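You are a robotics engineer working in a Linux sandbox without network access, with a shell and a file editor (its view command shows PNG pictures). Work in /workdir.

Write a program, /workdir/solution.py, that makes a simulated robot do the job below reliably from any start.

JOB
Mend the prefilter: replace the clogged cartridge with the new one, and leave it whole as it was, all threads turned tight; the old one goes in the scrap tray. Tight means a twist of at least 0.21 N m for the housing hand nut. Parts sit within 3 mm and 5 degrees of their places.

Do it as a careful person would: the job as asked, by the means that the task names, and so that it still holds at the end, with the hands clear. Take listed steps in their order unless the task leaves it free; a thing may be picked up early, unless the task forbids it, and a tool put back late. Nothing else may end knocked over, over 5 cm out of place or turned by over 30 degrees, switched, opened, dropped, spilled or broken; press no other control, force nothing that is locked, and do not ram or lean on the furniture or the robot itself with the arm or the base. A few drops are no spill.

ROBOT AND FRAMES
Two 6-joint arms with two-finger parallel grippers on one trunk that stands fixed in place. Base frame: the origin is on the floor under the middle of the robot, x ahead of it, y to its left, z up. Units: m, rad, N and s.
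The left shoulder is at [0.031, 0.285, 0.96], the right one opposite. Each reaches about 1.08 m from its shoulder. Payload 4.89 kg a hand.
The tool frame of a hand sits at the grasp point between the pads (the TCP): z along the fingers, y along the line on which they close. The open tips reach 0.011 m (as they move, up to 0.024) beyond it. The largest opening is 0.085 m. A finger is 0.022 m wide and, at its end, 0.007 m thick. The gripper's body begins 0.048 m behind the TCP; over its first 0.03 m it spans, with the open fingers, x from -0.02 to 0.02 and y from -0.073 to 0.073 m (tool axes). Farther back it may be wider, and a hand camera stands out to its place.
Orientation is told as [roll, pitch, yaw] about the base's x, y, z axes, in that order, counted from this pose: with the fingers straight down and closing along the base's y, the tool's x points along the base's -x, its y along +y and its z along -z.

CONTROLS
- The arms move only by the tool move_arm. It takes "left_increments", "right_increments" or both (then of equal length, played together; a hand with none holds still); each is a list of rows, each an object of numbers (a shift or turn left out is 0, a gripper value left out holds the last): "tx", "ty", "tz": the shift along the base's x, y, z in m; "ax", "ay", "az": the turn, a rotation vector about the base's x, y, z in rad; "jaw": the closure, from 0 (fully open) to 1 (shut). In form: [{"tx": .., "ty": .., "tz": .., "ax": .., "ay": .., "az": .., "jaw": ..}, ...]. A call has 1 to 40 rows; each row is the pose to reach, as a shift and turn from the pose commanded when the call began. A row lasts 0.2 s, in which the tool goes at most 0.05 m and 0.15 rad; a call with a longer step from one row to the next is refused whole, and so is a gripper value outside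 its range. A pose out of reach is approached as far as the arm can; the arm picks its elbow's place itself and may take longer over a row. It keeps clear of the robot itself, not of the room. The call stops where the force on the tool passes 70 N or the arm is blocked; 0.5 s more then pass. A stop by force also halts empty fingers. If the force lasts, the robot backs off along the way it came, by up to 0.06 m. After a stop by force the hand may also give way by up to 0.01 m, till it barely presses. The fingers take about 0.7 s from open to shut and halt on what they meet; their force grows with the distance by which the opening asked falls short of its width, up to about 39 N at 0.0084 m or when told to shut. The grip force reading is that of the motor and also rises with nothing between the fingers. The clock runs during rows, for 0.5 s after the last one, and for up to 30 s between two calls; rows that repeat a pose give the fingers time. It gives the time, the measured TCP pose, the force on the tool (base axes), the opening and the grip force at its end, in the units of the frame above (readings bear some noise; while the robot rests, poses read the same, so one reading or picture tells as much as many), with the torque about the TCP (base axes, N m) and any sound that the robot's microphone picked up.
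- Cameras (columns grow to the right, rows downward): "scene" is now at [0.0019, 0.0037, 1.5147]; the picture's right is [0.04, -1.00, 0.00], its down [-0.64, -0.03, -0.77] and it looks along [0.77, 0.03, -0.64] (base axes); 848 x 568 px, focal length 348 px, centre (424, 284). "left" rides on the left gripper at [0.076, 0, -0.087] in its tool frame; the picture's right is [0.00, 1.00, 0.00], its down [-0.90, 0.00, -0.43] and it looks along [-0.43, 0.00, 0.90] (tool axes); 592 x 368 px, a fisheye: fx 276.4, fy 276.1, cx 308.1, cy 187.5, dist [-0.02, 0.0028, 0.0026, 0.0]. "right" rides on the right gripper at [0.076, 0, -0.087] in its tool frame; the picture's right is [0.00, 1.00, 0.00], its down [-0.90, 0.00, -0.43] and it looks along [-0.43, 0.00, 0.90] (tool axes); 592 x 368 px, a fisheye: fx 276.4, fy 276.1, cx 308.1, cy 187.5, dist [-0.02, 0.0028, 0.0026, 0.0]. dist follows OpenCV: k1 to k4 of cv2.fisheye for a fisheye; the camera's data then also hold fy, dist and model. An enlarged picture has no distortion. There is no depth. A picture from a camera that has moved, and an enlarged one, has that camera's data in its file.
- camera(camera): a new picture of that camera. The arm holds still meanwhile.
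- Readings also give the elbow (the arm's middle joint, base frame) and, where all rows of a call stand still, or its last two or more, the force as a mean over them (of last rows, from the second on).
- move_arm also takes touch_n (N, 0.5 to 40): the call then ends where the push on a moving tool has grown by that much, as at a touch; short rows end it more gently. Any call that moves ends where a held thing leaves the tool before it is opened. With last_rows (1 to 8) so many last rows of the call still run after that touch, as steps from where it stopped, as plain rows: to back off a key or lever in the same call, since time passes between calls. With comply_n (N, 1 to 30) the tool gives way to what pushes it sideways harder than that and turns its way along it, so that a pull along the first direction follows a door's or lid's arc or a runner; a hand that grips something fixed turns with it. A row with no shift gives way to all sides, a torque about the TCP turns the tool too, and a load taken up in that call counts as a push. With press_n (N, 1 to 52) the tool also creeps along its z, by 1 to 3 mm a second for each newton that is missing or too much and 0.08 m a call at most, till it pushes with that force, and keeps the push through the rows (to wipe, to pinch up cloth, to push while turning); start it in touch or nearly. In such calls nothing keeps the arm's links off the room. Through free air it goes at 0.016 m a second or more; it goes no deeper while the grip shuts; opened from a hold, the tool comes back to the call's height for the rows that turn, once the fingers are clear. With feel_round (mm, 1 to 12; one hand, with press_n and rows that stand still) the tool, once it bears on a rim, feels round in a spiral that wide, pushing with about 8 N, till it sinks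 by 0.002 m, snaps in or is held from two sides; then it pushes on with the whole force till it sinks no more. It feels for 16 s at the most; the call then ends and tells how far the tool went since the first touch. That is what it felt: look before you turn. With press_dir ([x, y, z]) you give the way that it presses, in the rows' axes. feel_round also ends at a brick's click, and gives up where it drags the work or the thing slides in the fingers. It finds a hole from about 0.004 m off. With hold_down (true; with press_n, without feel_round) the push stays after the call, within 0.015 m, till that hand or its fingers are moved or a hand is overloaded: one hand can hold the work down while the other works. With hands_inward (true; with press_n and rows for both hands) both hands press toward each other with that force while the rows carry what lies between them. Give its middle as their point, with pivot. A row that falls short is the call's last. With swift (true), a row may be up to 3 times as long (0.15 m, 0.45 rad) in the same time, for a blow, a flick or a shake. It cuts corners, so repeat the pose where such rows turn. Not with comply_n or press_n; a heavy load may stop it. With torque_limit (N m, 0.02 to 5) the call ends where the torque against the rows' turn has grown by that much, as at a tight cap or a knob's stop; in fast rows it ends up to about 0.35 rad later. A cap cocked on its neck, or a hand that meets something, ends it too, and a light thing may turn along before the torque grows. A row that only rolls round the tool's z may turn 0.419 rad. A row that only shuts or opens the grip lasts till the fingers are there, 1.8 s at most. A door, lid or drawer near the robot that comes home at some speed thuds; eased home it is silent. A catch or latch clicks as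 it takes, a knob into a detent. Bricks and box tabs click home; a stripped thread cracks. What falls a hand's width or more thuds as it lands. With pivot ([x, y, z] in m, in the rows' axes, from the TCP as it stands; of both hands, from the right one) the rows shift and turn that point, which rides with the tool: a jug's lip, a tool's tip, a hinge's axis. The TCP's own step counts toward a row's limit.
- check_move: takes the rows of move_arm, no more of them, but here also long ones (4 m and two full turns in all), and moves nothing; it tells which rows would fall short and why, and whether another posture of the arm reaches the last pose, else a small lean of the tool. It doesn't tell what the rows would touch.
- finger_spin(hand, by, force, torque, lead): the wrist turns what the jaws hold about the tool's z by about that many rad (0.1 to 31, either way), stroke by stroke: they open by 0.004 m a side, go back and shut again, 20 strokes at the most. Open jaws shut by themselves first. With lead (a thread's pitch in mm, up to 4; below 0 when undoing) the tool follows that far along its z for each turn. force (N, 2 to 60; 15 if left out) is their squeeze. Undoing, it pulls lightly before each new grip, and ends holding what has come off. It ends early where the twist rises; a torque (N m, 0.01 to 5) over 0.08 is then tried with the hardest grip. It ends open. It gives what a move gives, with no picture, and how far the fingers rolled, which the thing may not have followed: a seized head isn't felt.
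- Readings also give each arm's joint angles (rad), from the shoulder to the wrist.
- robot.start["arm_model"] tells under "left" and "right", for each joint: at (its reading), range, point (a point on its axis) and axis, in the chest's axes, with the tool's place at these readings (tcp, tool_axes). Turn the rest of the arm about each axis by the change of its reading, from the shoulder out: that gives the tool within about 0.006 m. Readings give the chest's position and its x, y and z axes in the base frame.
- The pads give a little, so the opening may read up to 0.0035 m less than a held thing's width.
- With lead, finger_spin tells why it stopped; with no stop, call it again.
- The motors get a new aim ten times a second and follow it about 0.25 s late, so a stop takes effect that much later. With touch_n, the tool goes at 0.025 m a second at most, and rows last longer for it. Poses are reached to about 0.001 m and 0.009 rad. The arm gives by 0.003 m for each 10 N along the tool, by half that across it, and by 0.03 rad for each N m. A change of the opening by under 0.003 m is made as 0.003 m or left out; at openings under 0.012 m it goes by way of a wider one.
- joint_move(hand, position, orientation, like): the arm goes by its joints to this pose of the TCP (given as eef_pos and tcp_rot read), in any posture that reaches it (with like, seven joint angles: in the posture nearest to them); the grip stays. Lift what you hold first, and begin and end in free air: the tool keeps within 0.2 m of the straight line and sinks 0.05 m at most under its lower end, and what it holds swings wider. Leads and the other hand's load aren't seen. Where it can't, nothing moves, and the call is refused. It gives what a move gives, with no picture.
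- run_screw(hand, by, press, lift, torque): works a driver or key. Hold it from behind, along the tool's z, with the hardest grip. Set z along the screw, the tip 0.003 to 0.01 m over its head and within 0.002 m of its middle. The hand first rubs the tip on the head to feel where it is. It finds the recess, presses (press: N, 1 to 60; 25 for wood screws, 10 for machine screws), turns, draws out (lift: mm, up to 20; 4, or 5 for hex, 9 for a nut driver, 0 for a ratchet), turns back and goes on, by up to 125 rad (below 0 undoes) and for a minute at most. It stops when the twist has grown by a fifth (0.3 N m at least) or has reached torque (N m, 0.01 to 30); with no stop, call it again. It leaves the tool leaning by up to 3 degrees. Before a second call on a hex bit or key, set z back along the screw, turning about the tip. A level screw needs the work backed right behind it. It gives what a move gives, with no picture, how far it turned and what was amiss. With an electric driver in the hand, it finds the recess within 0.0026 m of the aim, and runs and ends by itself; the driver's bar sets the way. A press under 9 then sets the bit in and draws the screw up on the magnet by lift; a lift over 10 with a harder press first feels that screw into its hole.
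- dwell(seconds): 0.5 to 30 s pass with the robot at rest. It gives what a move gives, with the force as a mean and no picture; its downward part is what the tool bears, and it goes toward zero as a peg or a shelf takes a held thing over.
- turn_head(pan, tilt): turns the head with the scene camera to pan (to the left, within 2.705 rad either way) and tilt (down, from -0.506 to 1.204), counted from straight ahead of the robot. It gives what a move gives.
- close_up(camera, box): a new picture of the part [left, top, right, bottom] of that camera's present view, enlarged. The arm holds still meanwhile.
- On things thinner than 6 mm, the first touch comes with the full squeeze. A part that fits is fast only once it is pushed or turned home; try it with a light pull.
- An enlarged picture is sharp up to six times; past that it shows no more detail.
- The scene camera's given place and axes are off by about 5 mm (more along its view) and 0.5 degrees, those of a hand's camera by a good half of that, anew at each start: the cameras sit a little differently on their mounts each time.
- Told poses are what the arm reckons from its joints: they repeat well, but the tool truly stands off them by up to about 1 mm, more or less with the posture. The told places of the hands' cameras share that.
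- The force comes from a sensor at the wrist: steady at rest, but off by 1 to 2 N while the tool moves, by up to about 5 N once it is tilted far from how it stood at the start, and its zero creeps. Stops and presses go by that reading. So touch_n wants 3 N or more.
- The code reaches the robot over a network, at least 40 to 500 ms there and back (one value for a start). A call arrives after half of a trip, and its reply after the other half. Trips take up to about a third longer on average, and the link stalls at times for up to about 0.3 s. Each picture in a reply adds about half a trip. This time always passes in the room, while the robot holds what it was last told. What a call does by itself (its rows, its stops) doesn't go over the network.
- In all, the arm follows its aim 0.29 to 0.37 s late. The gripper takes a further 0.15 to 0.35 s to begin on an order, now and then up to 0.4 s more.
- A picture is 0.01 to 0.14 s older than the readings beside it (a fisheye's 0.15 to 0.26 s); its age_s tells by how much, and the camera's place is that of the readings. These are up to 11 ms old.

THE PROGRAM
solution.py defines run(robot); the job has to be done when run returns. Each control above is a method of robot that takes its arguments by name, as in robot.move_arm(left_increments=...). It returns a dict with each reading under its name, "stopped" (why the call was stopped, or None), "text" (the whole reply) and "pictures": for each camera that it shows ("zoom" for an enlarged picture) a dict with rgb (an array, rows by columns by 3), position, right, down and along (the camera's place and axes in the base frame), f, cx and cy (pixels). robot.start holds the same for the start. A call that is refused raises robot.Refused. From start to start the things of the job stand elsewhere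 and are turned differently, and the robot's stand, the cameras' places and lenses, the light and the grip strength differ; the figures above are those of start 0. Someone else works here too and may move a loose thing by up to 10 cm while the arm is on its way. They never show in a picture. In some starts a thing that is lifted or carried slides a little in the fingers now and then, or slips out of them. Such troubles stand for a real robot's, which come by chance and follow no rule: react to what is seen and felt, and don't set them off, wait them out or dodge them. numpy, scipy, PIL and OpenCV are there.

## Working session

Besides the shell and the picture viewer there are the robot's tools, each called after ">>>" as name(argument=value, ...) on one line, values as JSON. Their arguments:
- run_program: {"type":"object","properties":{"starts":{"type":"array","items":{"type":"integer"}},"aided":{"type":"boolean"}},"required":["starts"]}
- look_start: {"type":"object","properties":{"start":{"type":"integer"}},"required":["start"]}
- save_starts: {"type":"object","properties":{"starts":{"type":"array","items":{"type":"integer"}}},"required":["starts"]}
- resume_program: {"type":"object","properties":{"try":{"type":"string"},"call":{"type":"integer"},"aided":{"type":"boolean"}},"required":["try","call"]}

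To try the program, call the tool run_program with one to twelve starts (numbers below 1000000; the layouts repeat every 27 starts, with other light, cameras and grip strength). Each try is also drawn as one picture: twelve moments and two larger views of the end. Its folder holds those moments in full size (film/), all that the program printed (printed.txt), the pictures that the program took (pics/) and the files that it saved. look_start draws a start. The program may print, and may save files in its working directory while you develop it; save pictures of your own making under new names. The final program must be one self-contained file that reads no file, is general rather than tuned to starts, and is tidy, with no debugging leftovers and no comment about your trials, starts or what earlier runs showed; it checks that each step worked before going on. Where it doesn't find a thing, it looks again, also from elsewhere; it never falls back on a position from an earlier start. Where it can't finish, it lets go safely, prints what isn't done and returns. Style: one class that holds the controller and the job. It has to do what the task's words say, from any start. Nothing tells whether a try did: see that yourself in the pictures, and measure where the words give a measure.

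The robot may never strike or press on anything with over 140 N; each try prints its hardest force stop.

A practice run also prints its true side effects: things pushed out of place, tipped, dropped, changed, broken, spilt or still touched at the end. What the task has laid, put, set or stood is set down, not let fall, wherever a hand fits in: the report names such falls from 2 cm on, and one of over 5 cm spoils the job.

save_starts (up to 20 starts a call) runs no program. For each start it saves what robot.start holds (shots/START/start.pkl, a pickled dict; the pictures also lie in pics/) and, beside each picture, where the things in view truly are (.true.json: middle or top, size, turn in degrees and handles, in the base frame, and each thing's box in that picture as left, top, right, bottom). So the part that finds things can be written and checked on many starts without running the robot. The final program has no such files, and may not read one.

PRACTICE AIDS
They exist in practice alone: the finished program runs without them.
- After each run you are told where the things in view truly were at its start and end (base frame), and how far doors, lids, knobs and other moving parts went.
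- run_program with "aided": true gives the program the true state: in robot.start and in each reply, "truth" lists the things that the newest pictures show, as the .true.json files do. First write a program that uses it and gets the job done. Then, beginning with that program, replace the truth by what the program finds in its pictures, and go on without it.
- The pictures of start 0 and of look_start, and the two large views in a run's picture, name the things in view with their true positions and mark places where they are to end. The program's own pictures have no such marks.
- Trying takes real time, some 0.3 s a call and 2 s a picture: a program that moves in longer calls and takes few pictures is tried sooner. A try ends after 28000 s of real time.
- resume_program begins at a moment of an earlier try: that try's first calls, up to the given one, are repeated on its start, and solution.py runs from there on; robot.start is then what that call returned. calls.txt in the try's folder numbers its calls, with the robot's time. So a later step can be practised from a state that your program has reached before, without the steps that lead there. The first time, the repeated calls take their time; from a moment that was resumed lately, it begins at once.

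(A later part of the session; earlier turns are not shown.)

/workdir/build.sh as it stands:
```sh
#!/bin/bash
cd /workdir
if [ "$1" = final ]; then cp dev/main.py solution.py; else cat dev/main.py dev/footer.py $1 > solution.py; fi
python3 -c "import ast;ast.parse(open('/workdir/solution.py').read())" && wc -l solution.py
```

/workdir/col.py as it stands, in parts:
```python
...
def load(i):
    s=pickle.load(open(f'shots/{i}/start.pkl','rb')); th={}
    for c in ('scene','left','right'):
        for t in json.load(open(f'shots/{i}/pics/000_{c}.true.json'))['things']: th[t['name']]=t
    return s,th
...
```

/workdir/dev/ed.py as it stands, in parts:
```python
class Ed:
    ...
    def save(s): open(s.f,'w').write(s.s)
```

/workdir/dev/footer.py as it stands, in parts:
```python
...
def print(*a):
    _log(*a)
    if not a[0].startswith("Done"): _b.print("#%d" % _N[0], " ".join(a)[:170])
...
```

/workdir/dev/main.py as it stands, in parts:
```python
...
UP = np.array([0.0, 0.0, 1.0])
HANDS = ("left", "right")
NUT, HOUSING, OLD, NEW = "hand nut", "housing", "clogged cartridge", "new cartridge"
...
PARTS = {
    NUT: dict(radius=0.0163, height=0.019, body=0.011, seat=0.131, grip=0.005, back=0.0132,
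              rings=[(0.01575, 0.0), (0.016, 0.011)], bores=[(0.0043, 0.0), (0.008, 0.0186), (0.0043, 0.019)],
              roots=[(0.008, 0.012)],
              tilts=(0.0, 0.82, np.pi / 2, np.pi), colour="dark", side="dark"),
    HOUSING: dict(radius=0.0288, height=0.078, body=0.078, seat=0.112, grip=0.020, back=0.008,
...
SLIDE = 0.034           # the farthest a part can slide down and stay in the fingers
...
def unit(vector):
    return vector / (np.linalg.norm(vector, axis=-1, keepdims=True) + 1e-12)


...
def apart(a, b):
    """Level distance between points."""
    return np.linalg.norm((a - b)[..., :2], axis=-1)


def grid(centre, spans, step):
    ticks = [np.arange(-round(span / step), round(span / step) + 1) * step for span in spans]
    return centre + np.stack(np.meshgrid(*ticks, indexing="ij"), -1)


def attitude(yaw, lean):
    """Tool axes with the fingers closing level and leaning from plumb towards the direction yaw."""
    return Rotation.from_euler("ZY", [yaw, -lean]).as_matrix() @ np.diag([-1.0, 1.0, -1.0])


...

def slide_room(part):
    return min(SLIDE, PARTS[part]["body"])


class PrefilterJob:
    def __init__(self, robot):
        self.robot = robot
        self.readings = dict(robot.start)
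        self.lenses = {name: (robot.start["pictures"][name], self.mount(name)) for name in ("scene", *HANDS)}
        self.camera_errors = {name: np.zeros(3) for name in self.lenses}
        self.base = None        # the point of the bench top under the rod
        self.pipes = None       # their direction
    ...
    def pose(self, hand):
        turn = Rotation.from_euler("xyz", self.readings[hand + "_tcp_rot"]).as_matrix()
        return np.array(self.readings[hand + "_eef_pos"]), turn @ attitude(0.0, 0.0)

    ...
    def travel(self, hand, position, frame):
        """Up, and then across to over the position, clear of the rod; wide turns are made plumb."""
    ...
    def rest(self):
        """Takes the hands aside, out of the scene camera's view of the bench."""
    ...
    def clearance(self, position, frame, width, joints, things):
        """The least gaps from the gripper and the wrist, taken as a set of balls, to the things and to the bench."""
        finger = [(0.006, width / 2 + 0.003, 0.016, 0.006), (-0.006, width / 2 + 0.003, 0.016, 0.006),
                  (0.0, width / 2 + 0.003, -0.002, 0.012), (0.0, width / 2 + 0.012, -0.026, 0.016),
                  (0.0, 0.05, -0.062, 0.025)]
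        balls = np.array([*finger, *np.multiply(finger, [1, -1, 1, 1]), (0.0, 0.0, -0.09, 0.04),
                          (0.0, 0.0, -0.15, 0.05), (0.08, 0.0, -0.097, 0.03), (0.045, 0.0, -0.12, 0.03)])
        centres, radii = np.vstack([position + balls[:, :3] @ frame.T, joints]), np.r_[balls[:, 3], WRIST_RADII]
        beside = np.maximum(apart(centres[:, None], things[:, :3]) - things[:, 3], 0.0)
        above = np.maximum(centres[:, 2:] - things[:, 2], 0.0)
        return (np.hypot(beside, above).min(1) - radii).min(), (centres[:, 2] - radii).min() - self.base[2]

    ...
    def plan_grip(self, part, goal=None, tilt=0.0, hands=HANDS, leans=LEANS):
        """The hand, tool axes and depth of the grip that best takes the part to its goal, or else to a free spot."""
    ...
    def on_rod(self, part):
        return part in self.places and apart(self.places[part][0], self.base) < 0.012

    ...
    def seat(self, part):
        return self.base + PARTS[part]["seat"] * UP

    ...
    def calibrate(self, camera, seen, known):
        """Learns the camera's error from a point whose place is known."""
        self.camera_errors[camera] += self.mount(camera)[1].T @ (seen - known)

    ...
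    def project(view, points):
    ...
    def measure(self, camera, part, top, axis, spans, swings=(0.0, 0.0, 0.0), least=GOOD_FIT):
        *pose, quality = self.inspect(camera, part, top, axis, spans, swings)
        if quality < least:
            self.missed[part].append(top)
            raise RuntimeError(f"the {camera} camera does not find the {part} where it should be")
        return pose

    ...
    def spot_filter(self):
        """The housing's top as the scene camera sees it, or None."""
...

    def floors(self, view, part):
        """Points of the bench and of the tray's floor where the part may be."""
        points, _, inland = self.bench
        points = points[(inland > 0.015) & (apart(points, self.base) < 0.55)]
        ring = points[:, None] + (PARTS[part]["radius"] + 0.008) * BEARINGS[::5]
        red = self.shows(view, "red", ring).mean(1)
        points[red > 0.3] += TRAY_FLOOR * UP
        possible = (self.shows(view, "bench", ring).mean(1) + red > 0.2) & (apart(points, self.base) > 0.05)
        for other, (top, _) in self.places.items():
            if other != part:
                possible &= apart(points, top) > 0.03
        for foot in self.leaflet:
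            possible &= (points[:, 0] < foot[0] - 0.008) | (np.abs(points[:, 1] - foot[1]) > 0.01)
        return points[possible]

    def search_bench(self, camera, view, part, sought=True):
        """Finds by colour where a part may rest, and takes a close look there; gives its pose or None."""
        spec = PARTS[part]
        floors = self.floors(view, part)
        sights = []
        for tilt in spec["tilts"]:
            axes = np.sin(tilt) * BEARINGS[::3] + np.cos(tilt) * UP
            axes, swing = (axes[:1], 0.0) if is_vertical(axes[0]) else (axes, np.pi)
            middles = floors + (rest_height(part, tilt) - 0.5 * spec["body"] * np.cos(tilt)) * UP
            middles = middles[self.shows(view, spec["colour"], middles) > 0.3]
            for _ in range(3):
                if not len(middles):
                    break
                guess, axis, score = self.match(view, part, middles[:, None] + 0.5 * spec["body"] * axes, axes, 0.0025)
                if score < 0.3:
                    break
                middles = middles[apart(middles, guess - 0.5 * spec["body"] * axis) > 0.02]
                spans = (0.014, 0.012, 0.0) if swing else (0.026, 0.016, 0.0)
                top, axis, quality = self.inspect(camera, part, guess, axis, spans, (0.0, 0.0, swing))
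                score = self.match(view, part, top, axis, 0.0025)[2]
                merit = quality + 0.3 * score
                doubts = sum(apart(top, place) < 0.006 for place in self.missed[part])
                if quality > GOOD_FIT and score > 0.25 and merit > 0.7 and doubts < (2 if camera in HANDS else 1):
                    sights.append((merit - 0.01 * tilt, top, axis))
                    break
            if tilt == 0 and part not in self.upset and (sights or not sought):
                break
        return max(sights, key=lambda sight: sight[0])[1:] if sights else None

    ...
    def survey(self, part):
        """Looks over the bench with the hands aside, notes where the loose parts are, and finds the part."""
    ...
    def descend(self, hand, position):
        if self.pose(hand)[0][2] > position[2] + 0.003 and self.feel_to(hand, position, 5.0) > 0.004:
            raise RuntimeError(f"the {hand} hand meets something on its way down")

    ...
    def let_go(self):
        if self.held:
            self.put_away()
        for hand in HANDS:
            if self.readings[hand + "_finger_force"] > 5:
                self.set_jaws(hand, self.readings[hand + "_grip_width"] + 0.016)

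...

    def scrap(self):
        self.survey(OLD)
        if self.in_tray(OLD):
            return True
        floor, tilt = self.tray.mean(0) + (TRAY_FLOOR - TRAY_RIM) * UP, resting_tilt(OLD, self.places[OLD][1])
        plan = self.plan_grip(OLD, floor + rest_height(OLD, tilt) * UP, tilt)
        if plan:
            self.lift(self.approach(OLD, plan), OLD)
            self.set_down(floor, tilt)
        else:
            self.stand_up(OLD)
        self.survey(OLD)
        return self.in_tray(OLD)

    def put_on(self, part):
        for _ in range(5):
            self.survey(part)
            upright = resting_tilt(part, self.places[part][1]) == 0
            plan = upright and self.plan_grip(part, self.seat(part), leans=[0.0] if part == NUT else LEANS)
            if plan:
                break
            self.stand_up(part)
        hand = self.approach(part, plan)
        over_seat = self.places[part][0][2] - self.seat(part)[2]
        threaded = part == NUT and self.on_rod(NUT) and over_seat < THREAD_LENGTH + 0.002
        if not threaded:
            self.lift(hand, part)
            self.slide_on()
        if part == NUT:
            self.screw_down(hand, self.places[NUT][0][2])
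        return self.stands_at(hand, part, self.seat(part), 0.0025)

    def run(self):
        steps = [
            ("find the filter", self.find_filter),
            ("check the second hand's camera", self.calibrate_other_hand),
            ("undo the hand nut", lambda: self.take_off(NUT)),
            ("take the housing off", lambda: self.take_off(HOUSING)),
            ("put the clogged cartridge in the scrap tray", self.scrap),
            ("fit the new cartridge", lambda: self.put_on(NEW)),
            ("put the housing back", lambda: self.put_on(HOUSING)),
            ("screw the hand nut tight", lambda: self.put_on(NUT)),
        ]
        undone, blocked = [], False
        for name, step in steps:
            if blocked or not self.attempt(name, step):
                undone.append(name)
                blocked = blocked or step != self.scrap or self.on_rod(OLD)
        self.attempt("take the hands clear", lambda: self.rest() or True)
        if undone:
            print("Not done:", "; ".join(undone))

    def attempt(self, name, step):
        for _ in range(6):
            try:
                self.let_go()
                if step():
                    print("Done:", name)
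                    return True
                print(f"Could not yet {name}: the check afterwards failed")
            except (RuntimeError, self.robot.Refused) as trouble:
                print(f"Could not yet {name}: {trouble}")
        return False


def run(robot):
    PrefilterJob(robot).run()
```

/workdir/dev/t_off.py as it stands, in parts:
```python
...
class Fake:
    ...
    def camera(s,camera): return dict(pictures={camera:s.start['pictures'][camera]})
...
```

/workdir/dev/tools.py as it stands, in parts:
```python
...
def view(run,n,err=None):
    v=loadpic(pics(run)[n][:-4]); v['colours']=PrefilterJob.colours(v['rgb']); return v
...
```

```bash
cd /workdir && ls runs/042_start178/pics | grep png | sed -n 1,60p | tr '\n' ' '; echo; ls runs/042_start178/film; python3 - <<'E'
from PIL import Image
import glob
P=sorted(glob.glob('/workdir/runs/042_start178/pics/*.png'),key=lambda p:int(p.split('/')[-1].split('_')[0]))
L=[l.split() for l in open('/workdir/runs/042_start178/calls.txt') if l.split()[-1] in('camera','close_up')]
print(len(P),len(L))
d={int(l[0]):p for l,p in zip(L,P[3:])}
ks=[k for k in d if 77<=k<=160]
print(ks)
W=200;H=150
o=Image.new('RGB',(W*9,H*((len(ks)+8)//9)))
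from PIL import ImageDraw
for n,k in enumerate(ks):
    i=Image.open(d[k]).convert('RGB'); i.thumbnail((W,H)); ImageDraw.Draw(i).text((2,2),str(k),fill=(255,255,0)); o.paste(i,(W*(n%9),H*(n//9)))
o.save('/workdir/v/a178.png')
E
sed -n 110,175p runs/042_start178/calls.txt | awk '{printf "%s:%s:%s ", $1,$2,substr($4,1,2)}'
```

```text
000_left.png 000_right.png 000_scene.png 005_scene.png 006_zoom.png 010_right.png 011_zoom.png 016_zoom.png 020_zoom.png 028_zoom.png 029_zoom.png 030_zoom.png 033_zoom.png 035_zoom.png 039_zoom.png 041_zoom.png 042_zoom.png 047_zoom.png 051_zoom.png 103_zoom.png 104_zoom.png 105_zoom.png 106_zoom.png 107_zoom.png 108_zoom.png 110_zoom.png 111_zoom.png 112_zoom.png 114_left.png 115_zoom.png 116_zoom.png 118_zoom.png 119_zoom.png 120_zoom.png 121_zoom.png 122_zoom.png 123_zoom.png 125_zoom.png 126_zoom.png 127_zoom.png 128_zoom.png 129_zoom.png 131_left.png 132_zoom.png 134_zoom.png 135_zoom.png 136_zoom.png 137_zoom.png 138_zoom.png 139_zoom.png 140_zoom.png 142_zoom.png 143_zoom.png 144_zoom.png 145_zoom.png 147_zoom.png 148_zoom.png 149_zoom.png 150_zoom.png 152_zoom.png 
00_0s.png
01_31s.png
02_84s.png
03_126s.png
04_186s.png
05_297s.png
06_413s.png
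07_636s.png
08_746s.png
09_877s.png
10_1082s.png
11_1253s.png
398 395
[77, 78, 79, 80, 81, 82, 83, 84, 85, 87, 88, 89, 90, 91, 92, 93, 94, 95, 96, 97, 98, 99, 100, 102, 103, 104, 105, 106, 107, 108, 109, 110, 111, 112, 113, 114, 116, 117, 118, 119, 120, 121, 122, 123, 124, 128, 131, 140, 145, 148, 149, 150, 151, 152, 153, 154, 155, 156, 157]
110:263.9:cl 111:266.6:cl 112:268.9:cl 113:269.7:cl 114:270.6:cl 115:275.0:mo 116:275.4:cl 117:276.0:cl 118:277.0:cl 119:279.5:cl 120:282.1:cl 121:285.2:cl 122:287.8:cl 123:290.6:cl 124:293.8:cl 125:297.2:mo 126:301.4:mo 127:303.2:mo 128:303.6:cl 129:306.6:mo 130:310.5:mo 131:310.9:cl 132:313.1:mo 133:314.8:mo 134:316.4:mo 135:318.7:mo 136:320.5:mo 137:324.0:mo 138:327.8:mo 139:334.2:mo 140:334.6:cl 141:338.3:mo 142:340.4:mo 143:342.1:mo 144:344.1:mo 145:344.5:cl 146:347.4:mo 147:351.4:mo 148:351.8:cl 149:352.4:cl 150:353.5:cl 151:355.6:cl 152:357.8:cl 153:360.2:cl 154:362.5:cl 155:364.9:cl 156:367.4:cl 157:368.7:cl 158:371.5:mo 159:376.3:mo 160:378.2:mo 161:378.5:cl 162:381.3:mo 163:385.8:mo 164:386.1:cl 165:388.3:mo 166:390.8:mo 167:392.6:mo 168:396.1:mo 169:401.3:mo 170:407.5:mo 171:407.9:cl 172:411.3:mo 173:413.4:mo 174:415.1:mo 175:417.5:mo 
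```

View /workdir/v/a178.png

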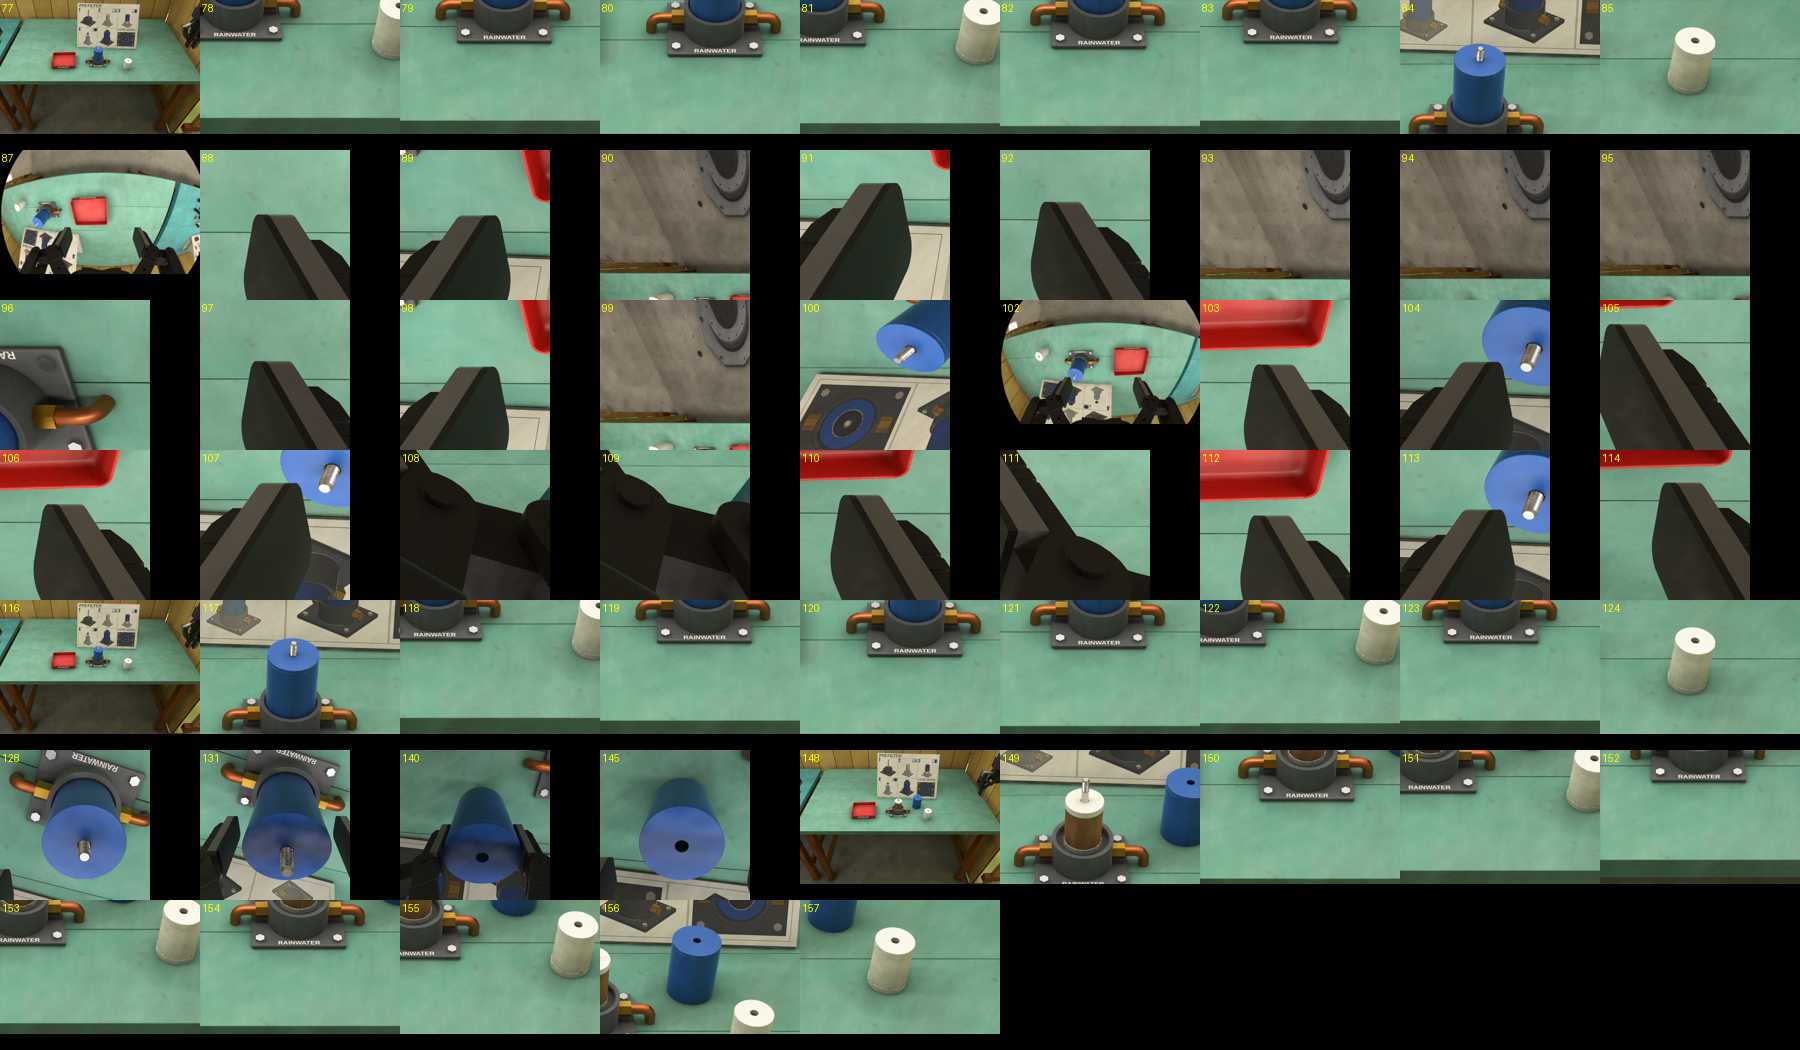

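```bash
cd /workdir && python3 - <<'E'
from PIL import Image
i=Image.open('runs/042_start178/film/04_186s.png'); print(i.size)
w,h=i.size
i.crop((int(w*.36),int(h*.2),int(w*.72),int(h*.64))).resize((1100,900),Image.LANCZOS).save('v/b178.png')
E
grep -l "slipped" runs/*/printed.txt runs/*/log.txt 2>/dev/null | xargs grep -h -o "the [a-z ]* has slipped" /dev/null | sort | uniq -c
for f in runs/*_start1[0-9][0-9]/printed.txt; do if grep -q "slipped" $f; then echo $f $(grep -o "[a-z ]*: the [a-z ]* has slipped" $f); fi; done
```

```text
(640, 400)
      2 the clogged cartridge has slipped
     24 the hand nut has slipped
     36 the housing has slipped
      8 the new cartridge has slipped
runs/018_start100/printed.txt ould not yet take the housing off: the housing has slipped ould not yet put the housing back: the housing has slipped
runs/030_start118/printed.txt ould not yet put the clogged cartridge in the scrap tray: the clogged cartridge has slipped
runs/031_start124/printed.txt ould not yet undo the hand nut: the hand nut has slipped ould not yet take the housing off: the housing has slipped ould not yet put the housing back: the housing has slipped ould not yet put the housing back: the housing has slipped
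runs/031_start125/printed.txt ould not yet take the housing off: the housing has slipped
runs/031_start127/printed.txt ould not yet fit the new cartridge: the new cartridge has slipped
runs/031_start128/printed.txt ould not yet put the housing back: the housing has slipped
runs/031_start129/printed.txt ould not yet put the housing back: the housing has slipped
runs/031_start134/printed.txt ould not yet screw the hand nut tight: the hand nut has slipped
runs/034_start127/printed.txt ould not yet put the housing back: the housing has slipped ould not yet screw the hand nut tight: the hand nut has slipped ould not yet screw the hand nut tight: the hand nut has slipped
runs/035_start134/printed.txt ould not yet screw the hand nut tight: the hand nut has slipped
runs/037_start129/printed.txt ould not yet put the housing back: the housing has slipped
runs/038_start137/printed.txt ould not yet undo the hand nut: the hand nut has slipped ould not yet take the housing off: the housing has slipped
runs/038_start138/printed.txt ould not yet put the housing back: the housing has slipped
runs/038_start146/printed.txt ould not yet undo the hand nut: the hand nut has slipped
runs/040_start157/printed.txt ould not yet fit the new cartridge: the new cartridge has slipped ould not yet fit the new cartridge: the new cartridge has slipped
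runs/040_start158/printed.txt ould not yet screw the hand nut tight: the hand nut has slipped
runs/041_start163/printed.txt ould not yet take the housing off: the housing has slipped
runs/042_start177/printed.txt ould not yet screw the hand nut tight: the hand nut has slipped
runs/042_start178/printed.txt ould not yet undo the hand nut: the hand nut has slipped
runs/042_start180/printed.txt ould not yet undo the hand nut: the hand nut has slipped
runs/042_start182/printed.txt ould not yet undo the hand nut: the hand nut has slipped
```

View /workdir/v/b178.png

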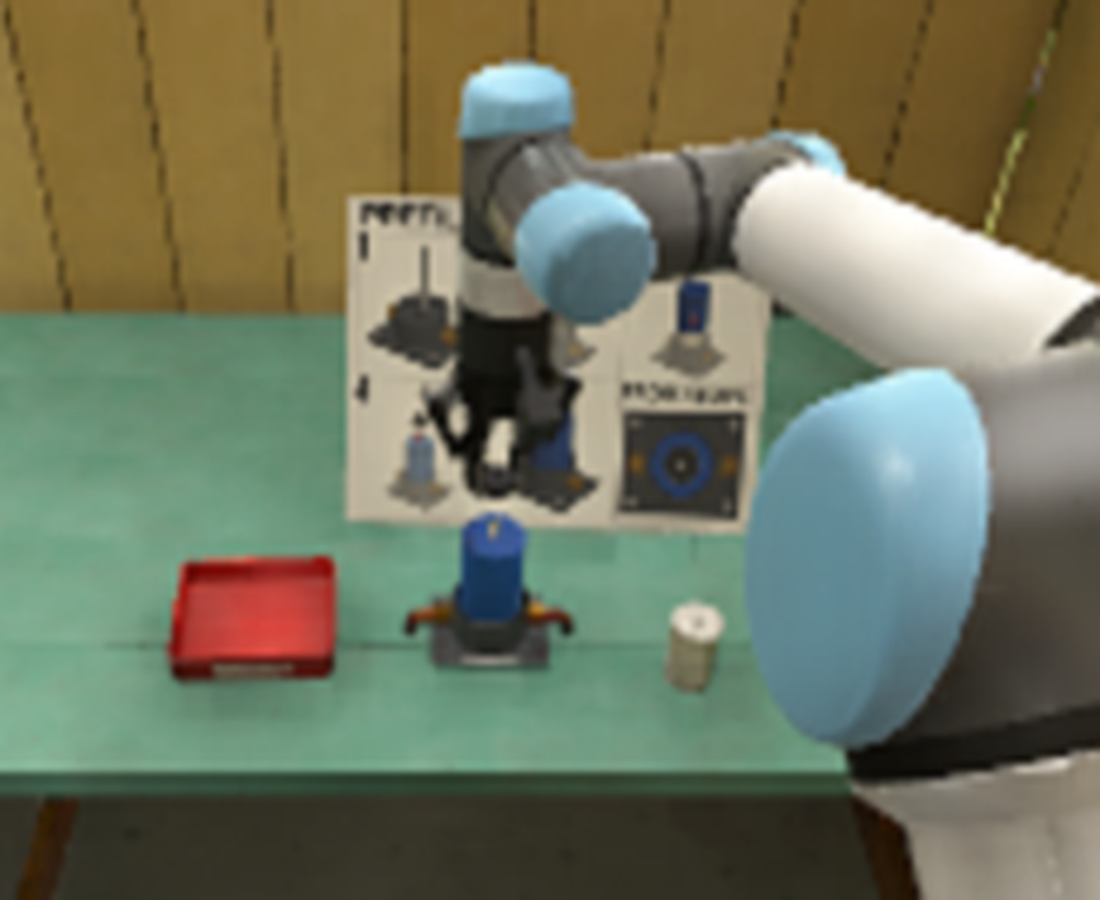

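View /workdir/runs/042_start180/film.png

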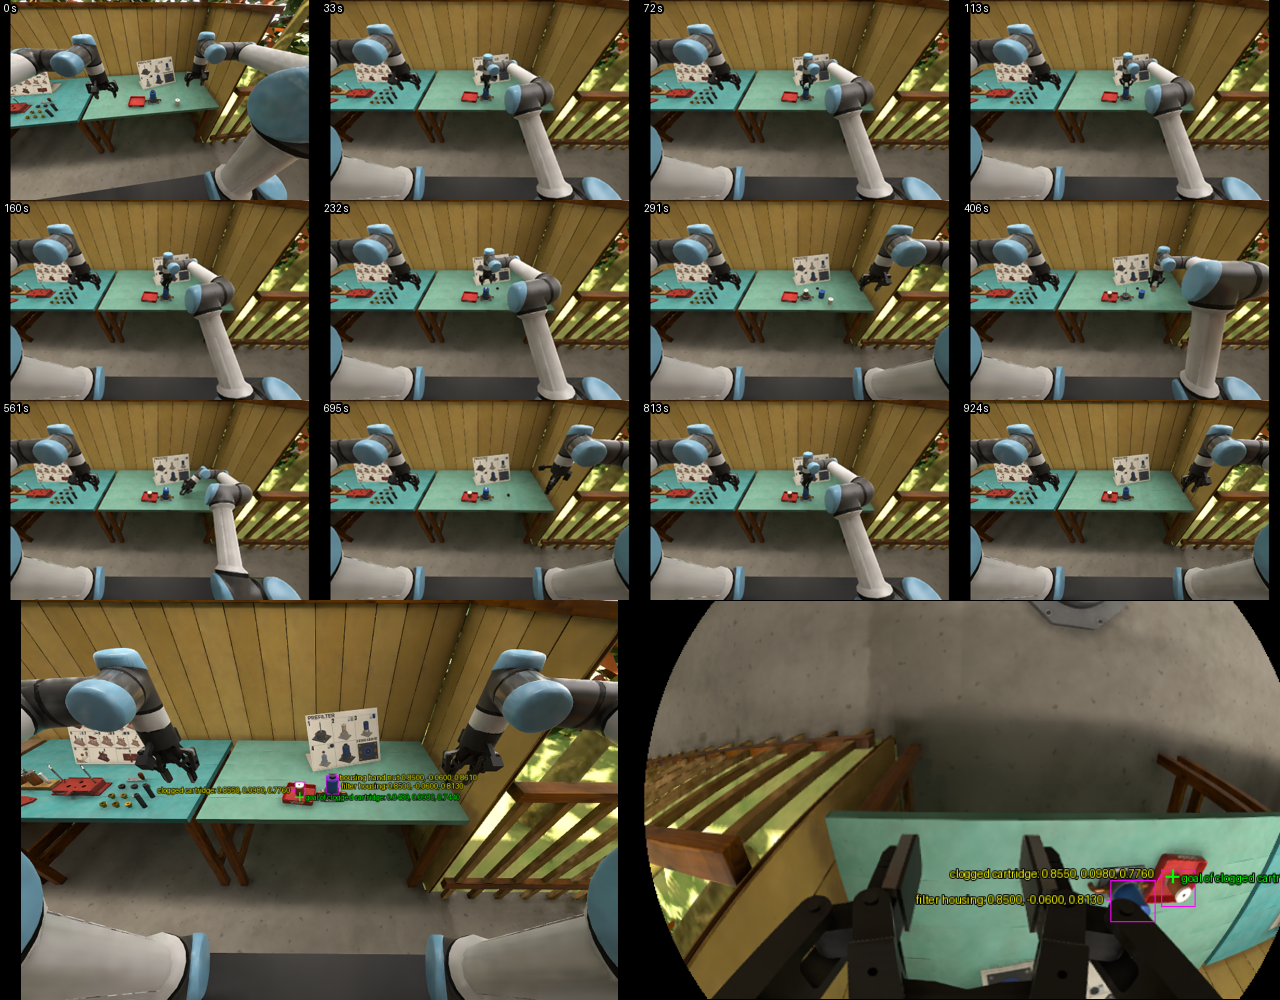

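```bash
cd /workdir && cat > dev/sheet.py <<'E'
import sys,glob
from PIL import Image, ImageDraw
run,a,b=sys.argv[1],int(sys.argv[2]),int(sys.argv[3])
P=sorted(glob.glob('/workdir/runs/%s/pics/*.png'%run),key=lambda p:int(p.split('/')[-1].split('_')[0]))
L=[l.split() for l in open('/workdir/runs/%s/calls.txt'%run) if l.split()[-1] in('camera','close_up')]
P=P[3:]; L=L[-len(P):]
d={int(l[0]):p for l,p in zip(L,P)}
ks=[k for k in d if a<=k<=b]
W=160;H=120;C=11
o=Image.new('RGB',(W*C,H*((len(ks)+C-1)//C)))
for n,k in enumerate(ks):
    i=Image.open(d[k]).convert('RGB'); i.thumbnail((W,H)); ImageDraw.Draw(i).text((2,2),str(k),fill=(255,255,0)); o.paste(i,(W*(n%C),H*(n//C)))
o.save('/workdir/v/'+sys.argv[4]); print(len(ks))
E
python3 dev/sheet.py 042_start180 70 400 a180.png; cat dev/mkresume.py
```

```text
142
"""mkresume.py run:call[:up] ... -> solution.py that goes on from any of these calls (up: only stand the part up)"""
import sys,re,subprocess
CASES={}
for arg in sys.argv[1:]:
    run,call,*mode=arg.split(':'); call=int(call)
    L=open('/workdir/runs/%s/log.txt'%run).read().split('\n')
    k=next(i for i,l in enumerate(L) if l.startswith('#%d '%call)); err={}; done=0
    for l in L[:k]:
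        m=re.search(r'calibrate (\w+) (\[.*?\]) base (\[.*?\])',l)
        if m: err[m[1]]=eval(m[2]); base=eval(m[3])
        done+=l.startswith('Done')
    up=set()
    for l in L[:k+2]:
        m=re.search(r'TEST DROP (.*?) row|the (hand nut|housing|new cartridge|clogged cartridge) has slipped',l)
        if m: up={m[1] or m[2]}
    t=float(next(l for l in open('/workdir/runs/%s/calls.txt'%run) if l.startswith('%d '%call)).split()[1])
    CASES[t]=(base,err,done,up,bool(mode)); print(arg,t,base,done,up)
open('/workdir/dev/resume_extra.py','w').write(f'''

def run(robot):
    start = dict(robot.start); start["pictures"] = {{}}
    start.update({{k: v for k, v in robot.dwell(seconds=0.5).items() if k != "pictures"}})
    CASES = {CASES}
    base, err, done, up, only = CASES[min(CASES, key=lambda t: abs(t + 1.2 - start["time_s"]))]
    _log("case", base, start["time_s"])
    for name in ("scene", *HANDS):
        start["pictures"][name] = robot.camera(camera=name)["pictures"][name]
    class R:
        def __getattr__(s, k): return start if k == "start" else getattr(robot, k)
    job = PrefilterJob(R())
    job.base = np.array(base); job.upset = up
    job.camera_errors.update({{k: np.array(v) * 1e-3 for k, v in err.items()}})
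    on = [OLD, HOUSING, NUT][:max(5 - done, 0)] if done < 5 else [NEW, HOUSING][:done - 5]
    job.places = {{p: (job.seat(p), UP) for p in on}}
    count, attempt = [0], job.attempt
    def attempt2(name, step):
        count[0] += 1
        return True if count[0] <= done else attempt(name, step)
    job.attempt = attempt2
    if only:
        part = list(up)[0]
        attempt("stand up", lambda: _upright(job, part)); job.rest()
    else:
        job.run()
def _upright(job, part):
    for _ in range(4):
        job.survey(part)
        if resting_tilt(part, job.places[part][1]) == 0 and not job.in_tray(part) and job.plan_grip(part, job.seat(part), leans=[0.0] if part == NUT else LEANS): return True
        job.stand_up(part)
''')
subprocess.run(['/workdir/build.sh','dev/resume_extra.py'])
```

View /workdir/v/a180.png

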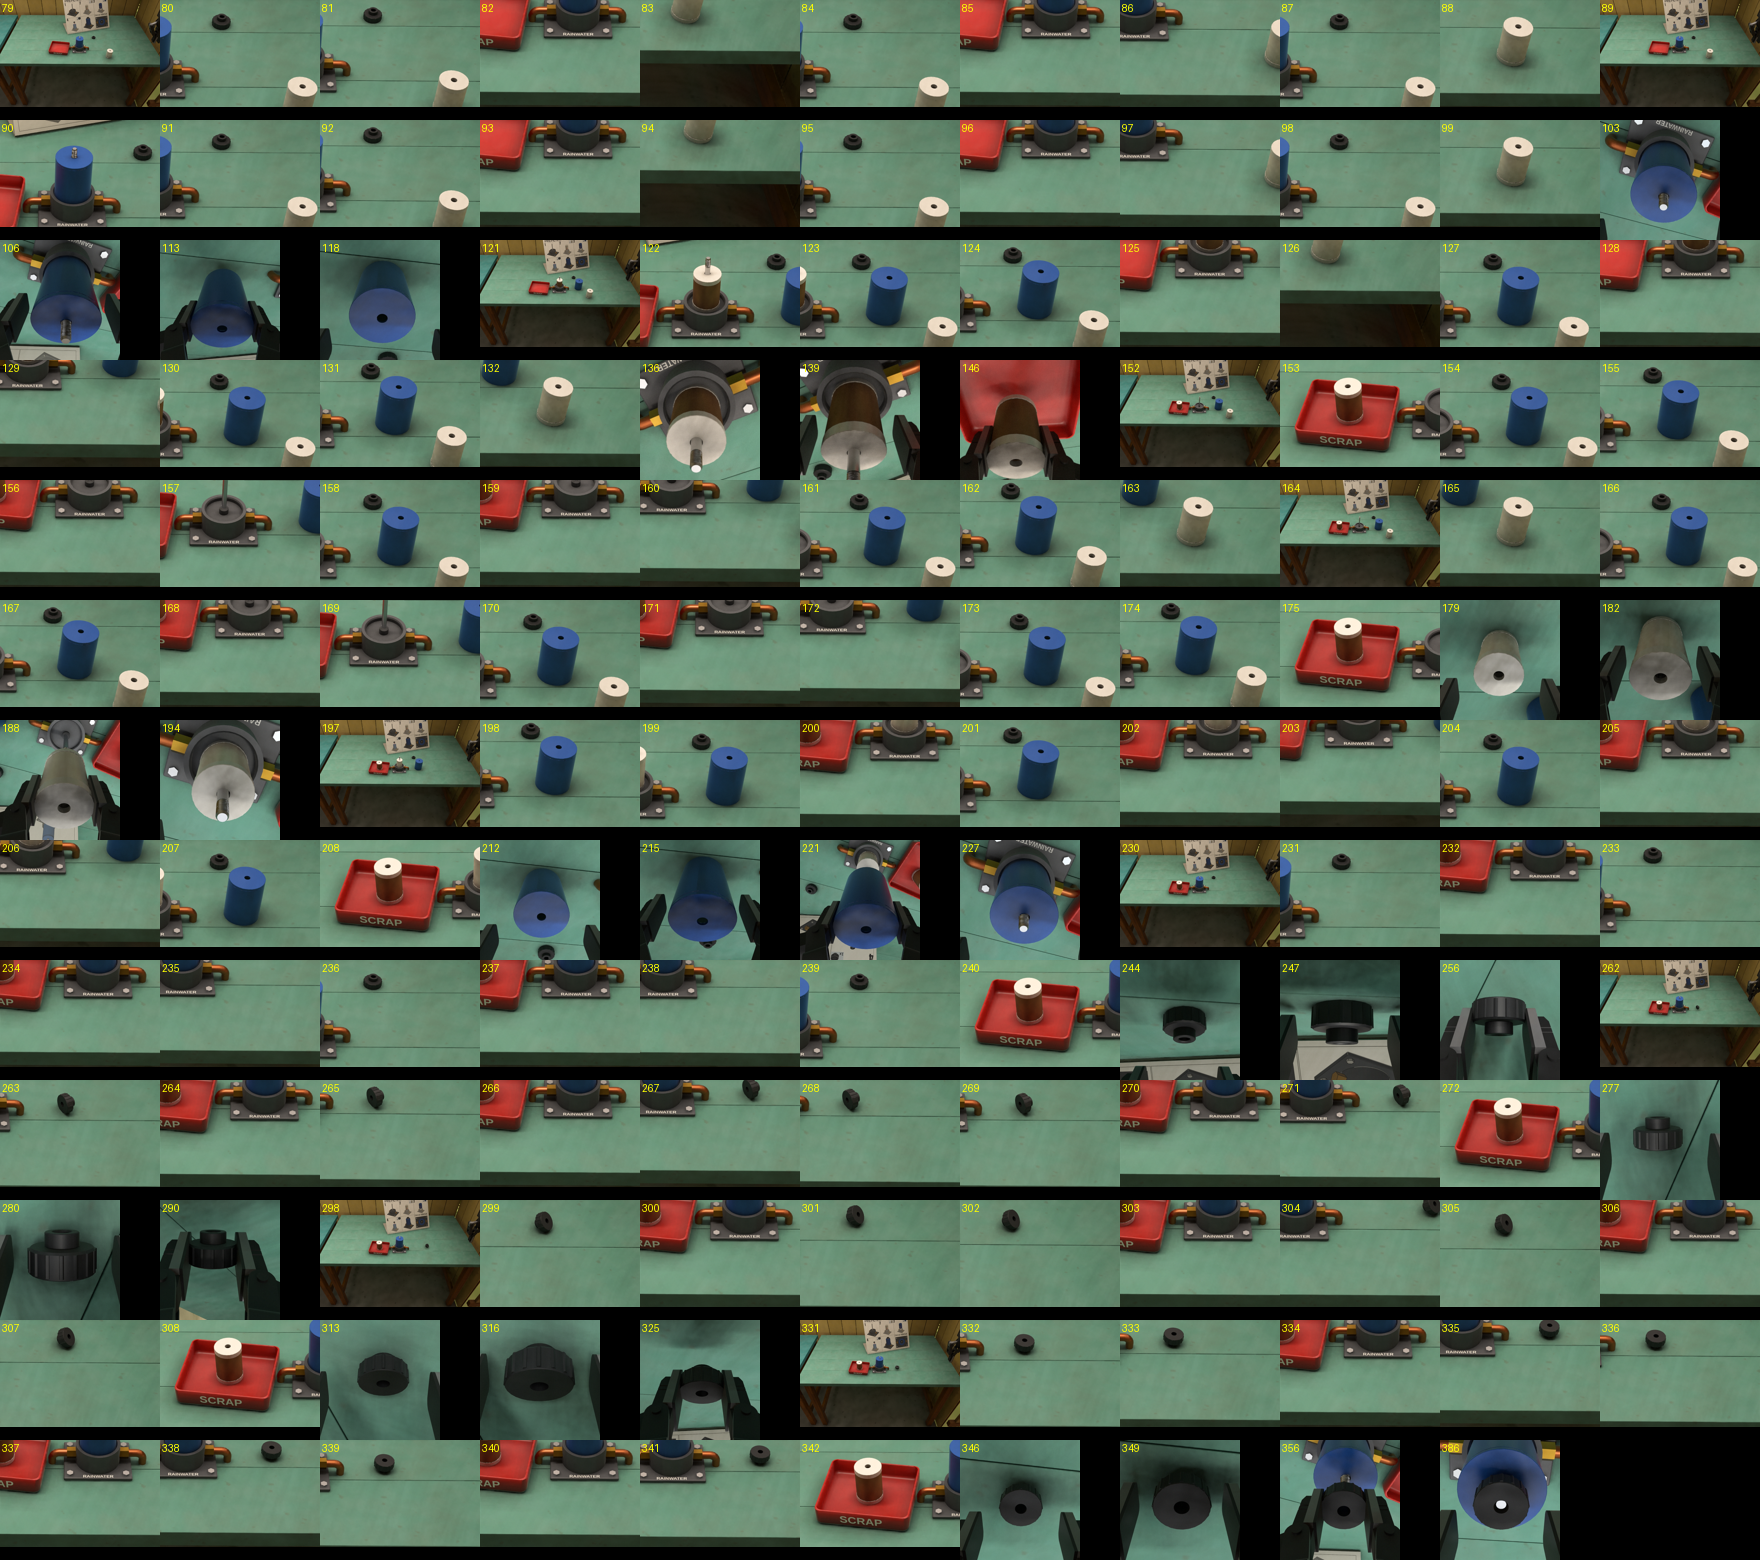

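```bash
cd /workdir && python3 - <<'E'
s=open('dev/main.py').read()
def rep(a,b):
    global s
    assert s.count(a)==1,(s.count(a),a)
    s=s.replace(a,b)
rep('''def slide_room(part):
    return min(SLIDE, PARTS[part]["body"])
''','''def slide_room(part):
    return min(SLIDE, PARTS[part]["body"])


def finger_balls(width):
    """The two fingers at this opening, as balls in the tool's axes: x, y, z, radius."""
    finger = np.array([(0.006, width / 2 + 0.003, 0.016, 0.006), (-0.006, width / 2 + 0.003, 0.016, 0.006),
                       (0.0, width / 2 + 0.003, -0.002, 0.012), (0.0, width / 2 + 0.012, -0.026, 0.016),
                       (0.0, 0.05, -0.062, 0.025)])
    return np.vstack([finger, finger * [1, -1, 1, 1]])
''')
rep('''        finger = [(0.006, width / 2 + 0.003, 0.016, 0.006), (-0.006, width / 2 + 0.003, 0.016, 0.006),
                  (0.0, width / 2 + 0.003, -0.002, 0.012), (0.0, width / 2 + 0.012, -0.026, 0.016),
                  (0.0, 0.05, -0.062, 0.025)]
        balls = np.array([*finger, *np.multiply(finger, [1, -1, 1, 1]), (0.0, 0.0, -0.09, 0.04),
                          (0.0, 0.0, -0.15, 0.05), (0.08, 0.0, -0.097, 0.03), (0.045, 0.0, -0.12, 0.03)])
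''','''        balls = np.array([*finger_balls(width), (0.0, 0.0, -0.09, 0.04), (0.0, 0.0, -0.15, 0.05),
                          (0.08, 0.0, -0.097, 0.03), (0.045, 0.0, -0.12, 0.03)])
''')
rep('''    def floors(self, view, part):
        """Points of the bench and of the tray's floor where the part may be."""
        points, _, inland = self.bench
        points = points[(inland > 0.015) & (apart(points, self.base) < 0.55)]
''','''    def in_sight(self, hand, view, points):
        """Which points lie well inside a hand's picture, and not behind its own fingers."""
        position, frame = self.pose(hand)
        balls = finger_balls(self.readings[hand + "_grip_width"])
        rays = unit(points - view["position"])
        gaps = np.linalg.norm(np.cross(rays[:, None], position + balls[:, :3] @ frame.T - view["position"]), axis=-1)
        return (gaps > balls[:, 3] + 0.003).all(1) & (rays @ view["along"] > 0.55)

    def floors(self, camera, view, part):
        """Points of the bench and of the tray's floor where the part may be seen."""
        points, _, inland = self.bench
        points = points[(inland > 0.015) & (apart(points, self.base) < 0.55)]
        if camera in HANDS:
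            points = points[self.in_sight(camera, view, points)]
''')
rep("floors = self.floors(view, part)","floors = self.floors(camera, view, part)")
open('dev/main.py','w').write(s)
E
cat runs/042_start178/pics/114_left.json; ls runs/042_start178/pics | grep -E "(left|right).png" | tr '\n' ' '
cat > dev/t_mask.py <<'E'
import sys,json,glob; sys.path.insert(0,'/workdir/dev')
import numpy as np, main as M
from PIL import Image
ims=[]
P=sorted([p for p in glob.glob('/workdir/runs/042_start178/pics/*.png') if p.endswith(('left.png','right.png'))],key=lambda p:int(p.split('/')[-1].split('_')[0]))[3:9]
for p in P:
    v=json.load(open(p[:-3]+'json')); v={k:(np.array(x) if isinstance(x,list) else x) for k,x in v.items()}
    hand='left' if 'left' in p else 'right'
    rgb=np.array(Image.open(p).convert('RGB'))
    job=M.PrefilterJob.__new__(M.PrefilterJob)
    F=M.attitude(0,0.12); pos=v['position']-F@[0.076,0,-0.087]
    job.pose=lambda h:(pos,F)
    n=int(p.split('/')[-1].split('_')[0])
    job.readings={'left_grip_width':0.085 if n<200 else 0.0612,'right_grip_width':0.0756}
    pts=M.grid(np.array([0.8,-0.06,0.74]),(0.35,0.6,0),0.003).reshape(-1,3)
    px=np.round(job.project(v,pts[~job.in_sight(hand,v,pts)])).astype(int)
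    px=px[(px[:,0]>=0)&(px[:,0]<592)&(px[:,1]>=0)&(px[:,1]<368)]
    rgb[px[:,1],px[:,0],0]=200
    ims.append(rgb)
Image.fromarray(np.vstack([np.hstack(ims[:3]),np.hstack(ims[3:6])])).save('/workdir/v/mask.png')
E
python3 dev/t_mask.py
```

```text
{"position": [0.5946, 0.2202, 1.0975], "right": [-0.0022, 1.0, -0.0026], "down": [0.8452, 0.0032, 0.5345], "along": [0.5345, -0.001, -0.8452], "f": 276.4, "cx": 308.1, "cy": 187.5, "fy": 276.1, "dist": [-0.02, 0.0028, 0.0026, 0.0], "model": "fisheye", "age_s": 0.245}000_left.png 000_right.png 010_right.png 114_left.png 131_left.png 311_left.png 327_left.png 344_right.png 360_right.png 386_left.png 401_left.png 418_right.png 434_right.png 465_left.png 481_left.png 510_left.png 526_left.png 557_left.png 572_left.png 603_left.png 619_left.png 
```

View /workdir/v/mask.png

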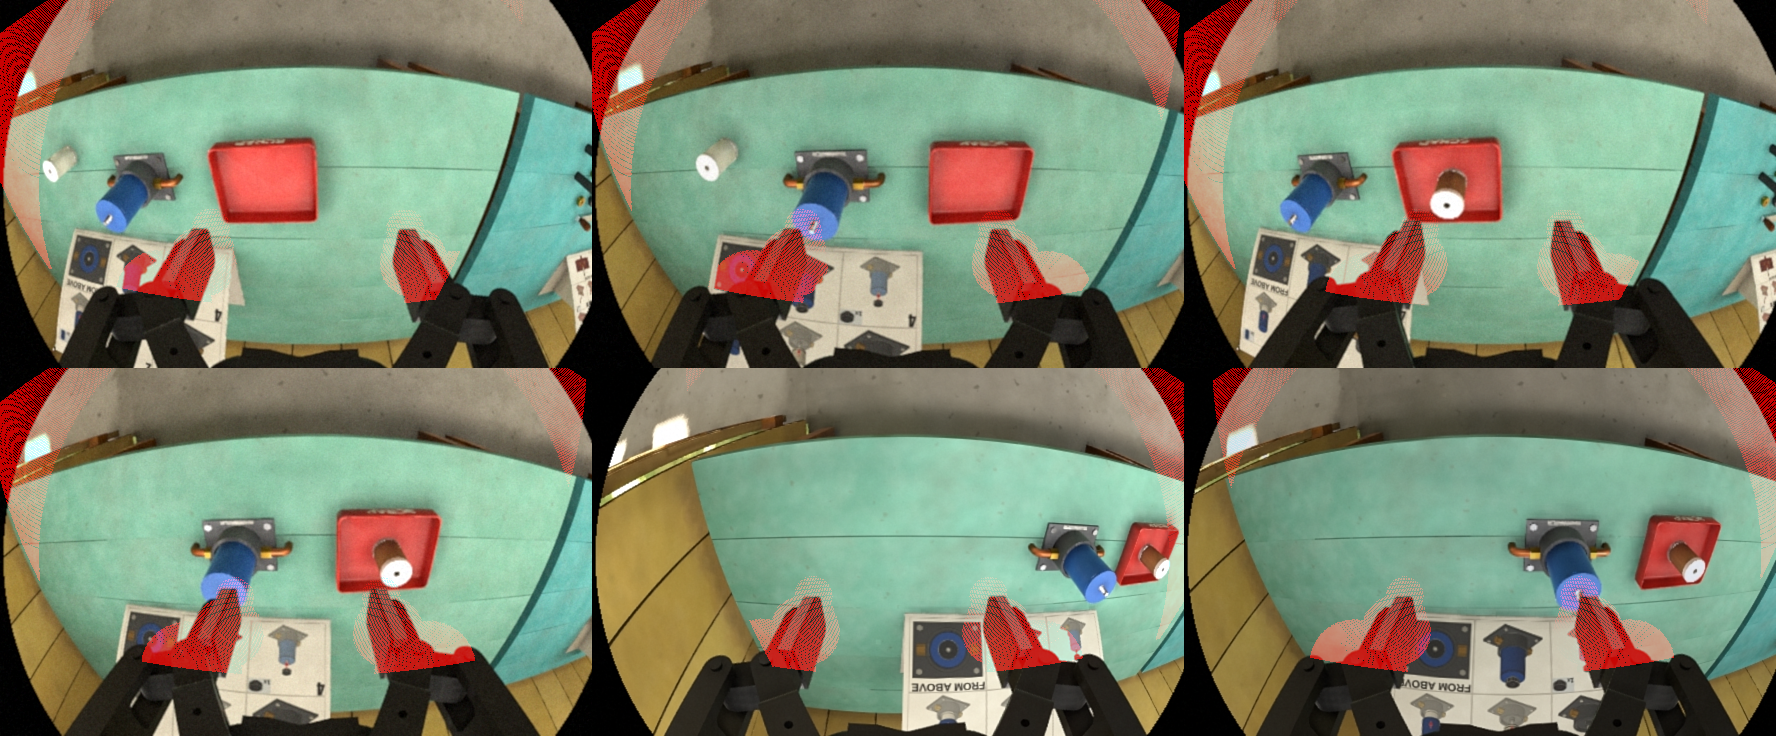

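```bash
cd /workdir && python3 - <<'E'
s=open('dev/main.py').read()
def rep(a,b):
    global s
    assert s.count(a)==1,(s.count(a),a)
    s=s.replace(a,b)
a=s.index("    def scrap(self):"); b=s.index("    def put_on(self, part):")
s=s[:a]+s[a:b].replace("def scrap(self):","def scrap(self, part):").replace("OLD","part")+s[b:]
a=s.index("    def run(self):"); b=s.index("def run(robot):")
s=s[:a]+'''    def run(self):
        """Takes the steps in order; a failed one ends the job, unless it has at least got its part off the rod."""
        steps = [
            ("find the filter", self.find_filter),
            ("check the second hand's camera", self.calibrate_other_hand),
            ("undo the hand nut and put it aside", self.take_off, NUT),
            ("put the housing aside", self.take_off, HOUSING),
            ("put the clogged cartridge in the scrap tray", self.scrap, OLD),
            ("fit the new cartridge", self.put_on, NEW),
            ("put the housing back", self.put_on, HOUSING),
            ("screw the hand nut tight", self.put_on, NUT),
        ]
        undone, blocked = [], False
        for name, step, *part in steps:
            if blocked or not self.attempt(name, step, *part):
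                undone.append(name)
                blocked = blocked or step not in (self.take_off, self.scrap) or self.on_rod(*part)
        self.attempt("take the hands clear", lambda: self.rest() or True)
        if undone:
            print("Not done:", "; ".join(undone))

    def attempt(self, name, step, *arguments):
        for _ in range(6):
            try:
                self.let_go()
                if step(*arguments):
                    print("Done:", name)
                    return True
                print(f"Could not yet {name}: the check afterwards failed")
            except (RuntimeError, self.robot.Refused) as trouble:
                print(f"Could not yet {name}: {trouble}")
        return False


'''+s[b:]
open('dev/main.py','w').write(s)
E
cp dev/main.py dev/main_v12.py; diff dev/main_v11.py dev/main.py | grep -c '^[<>]'; awk 'length>120' dev/main.py; python3 -m pyflakes dev/main.py
cat > dev/resume_extra.py <<'E'


def run(robot):
    start = dict(robot.start); start["pictures"] = {}
    start.update({k: v for k, v in robot.dwell(seconds=0.5).items() if k != "pictures"})
    for name in ("scene", *HANDS):
        start["pictures"][name] = robot.camera(camera=name)["pictures"][name]
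    class R:
        def __getattr__(s, k): return start if k == "start" else getattr(robot, k)
    job = PrefilterJob(R())
    rough = job.spot_filter()
    job.base = np.array([0.8, -0.06, 0.74]); job.upset = {NUT}
    job.calibrate("scene", rough, job.seat(HOUSING))
    job.places = {p: (job.seat(p), UP) for p in (OLD, HOUSING)}
    for hand in HANDS:
        job.survey(HOUSING)
        _, frame, _ = job.plan_grip(HOUSING, hands=[hand])
        job.travel(hand, job.base, frame)
        job.descend(hand, job.seat(HOUSING) + 0.05 * UP)
        job.calibrate(hand, job.measure(hand, HOUSING, job.seat(HOUSING), UP, (0.008, 0.008, 0.008))[0], job.seat(HOUSING))
    count, attempt = [0], job.attempt
    def attempt2(name, step, *a):
        count[0] += 1
        return True if count[0] <= 2 else attempt(name, step, *a)
    job.attempt = attempt2
    job.run()
E
sed -i 's/def attempt2(name, step):/def attempt2(name, step, *a):/; s/else attempt(name, step)$/else attempt(name, step, *a)/' dev/mkresume.py
./build.sh dev/resume_extra.py
```

```text
72
1308 solution.py
python3.13: No module named pyflakes
```

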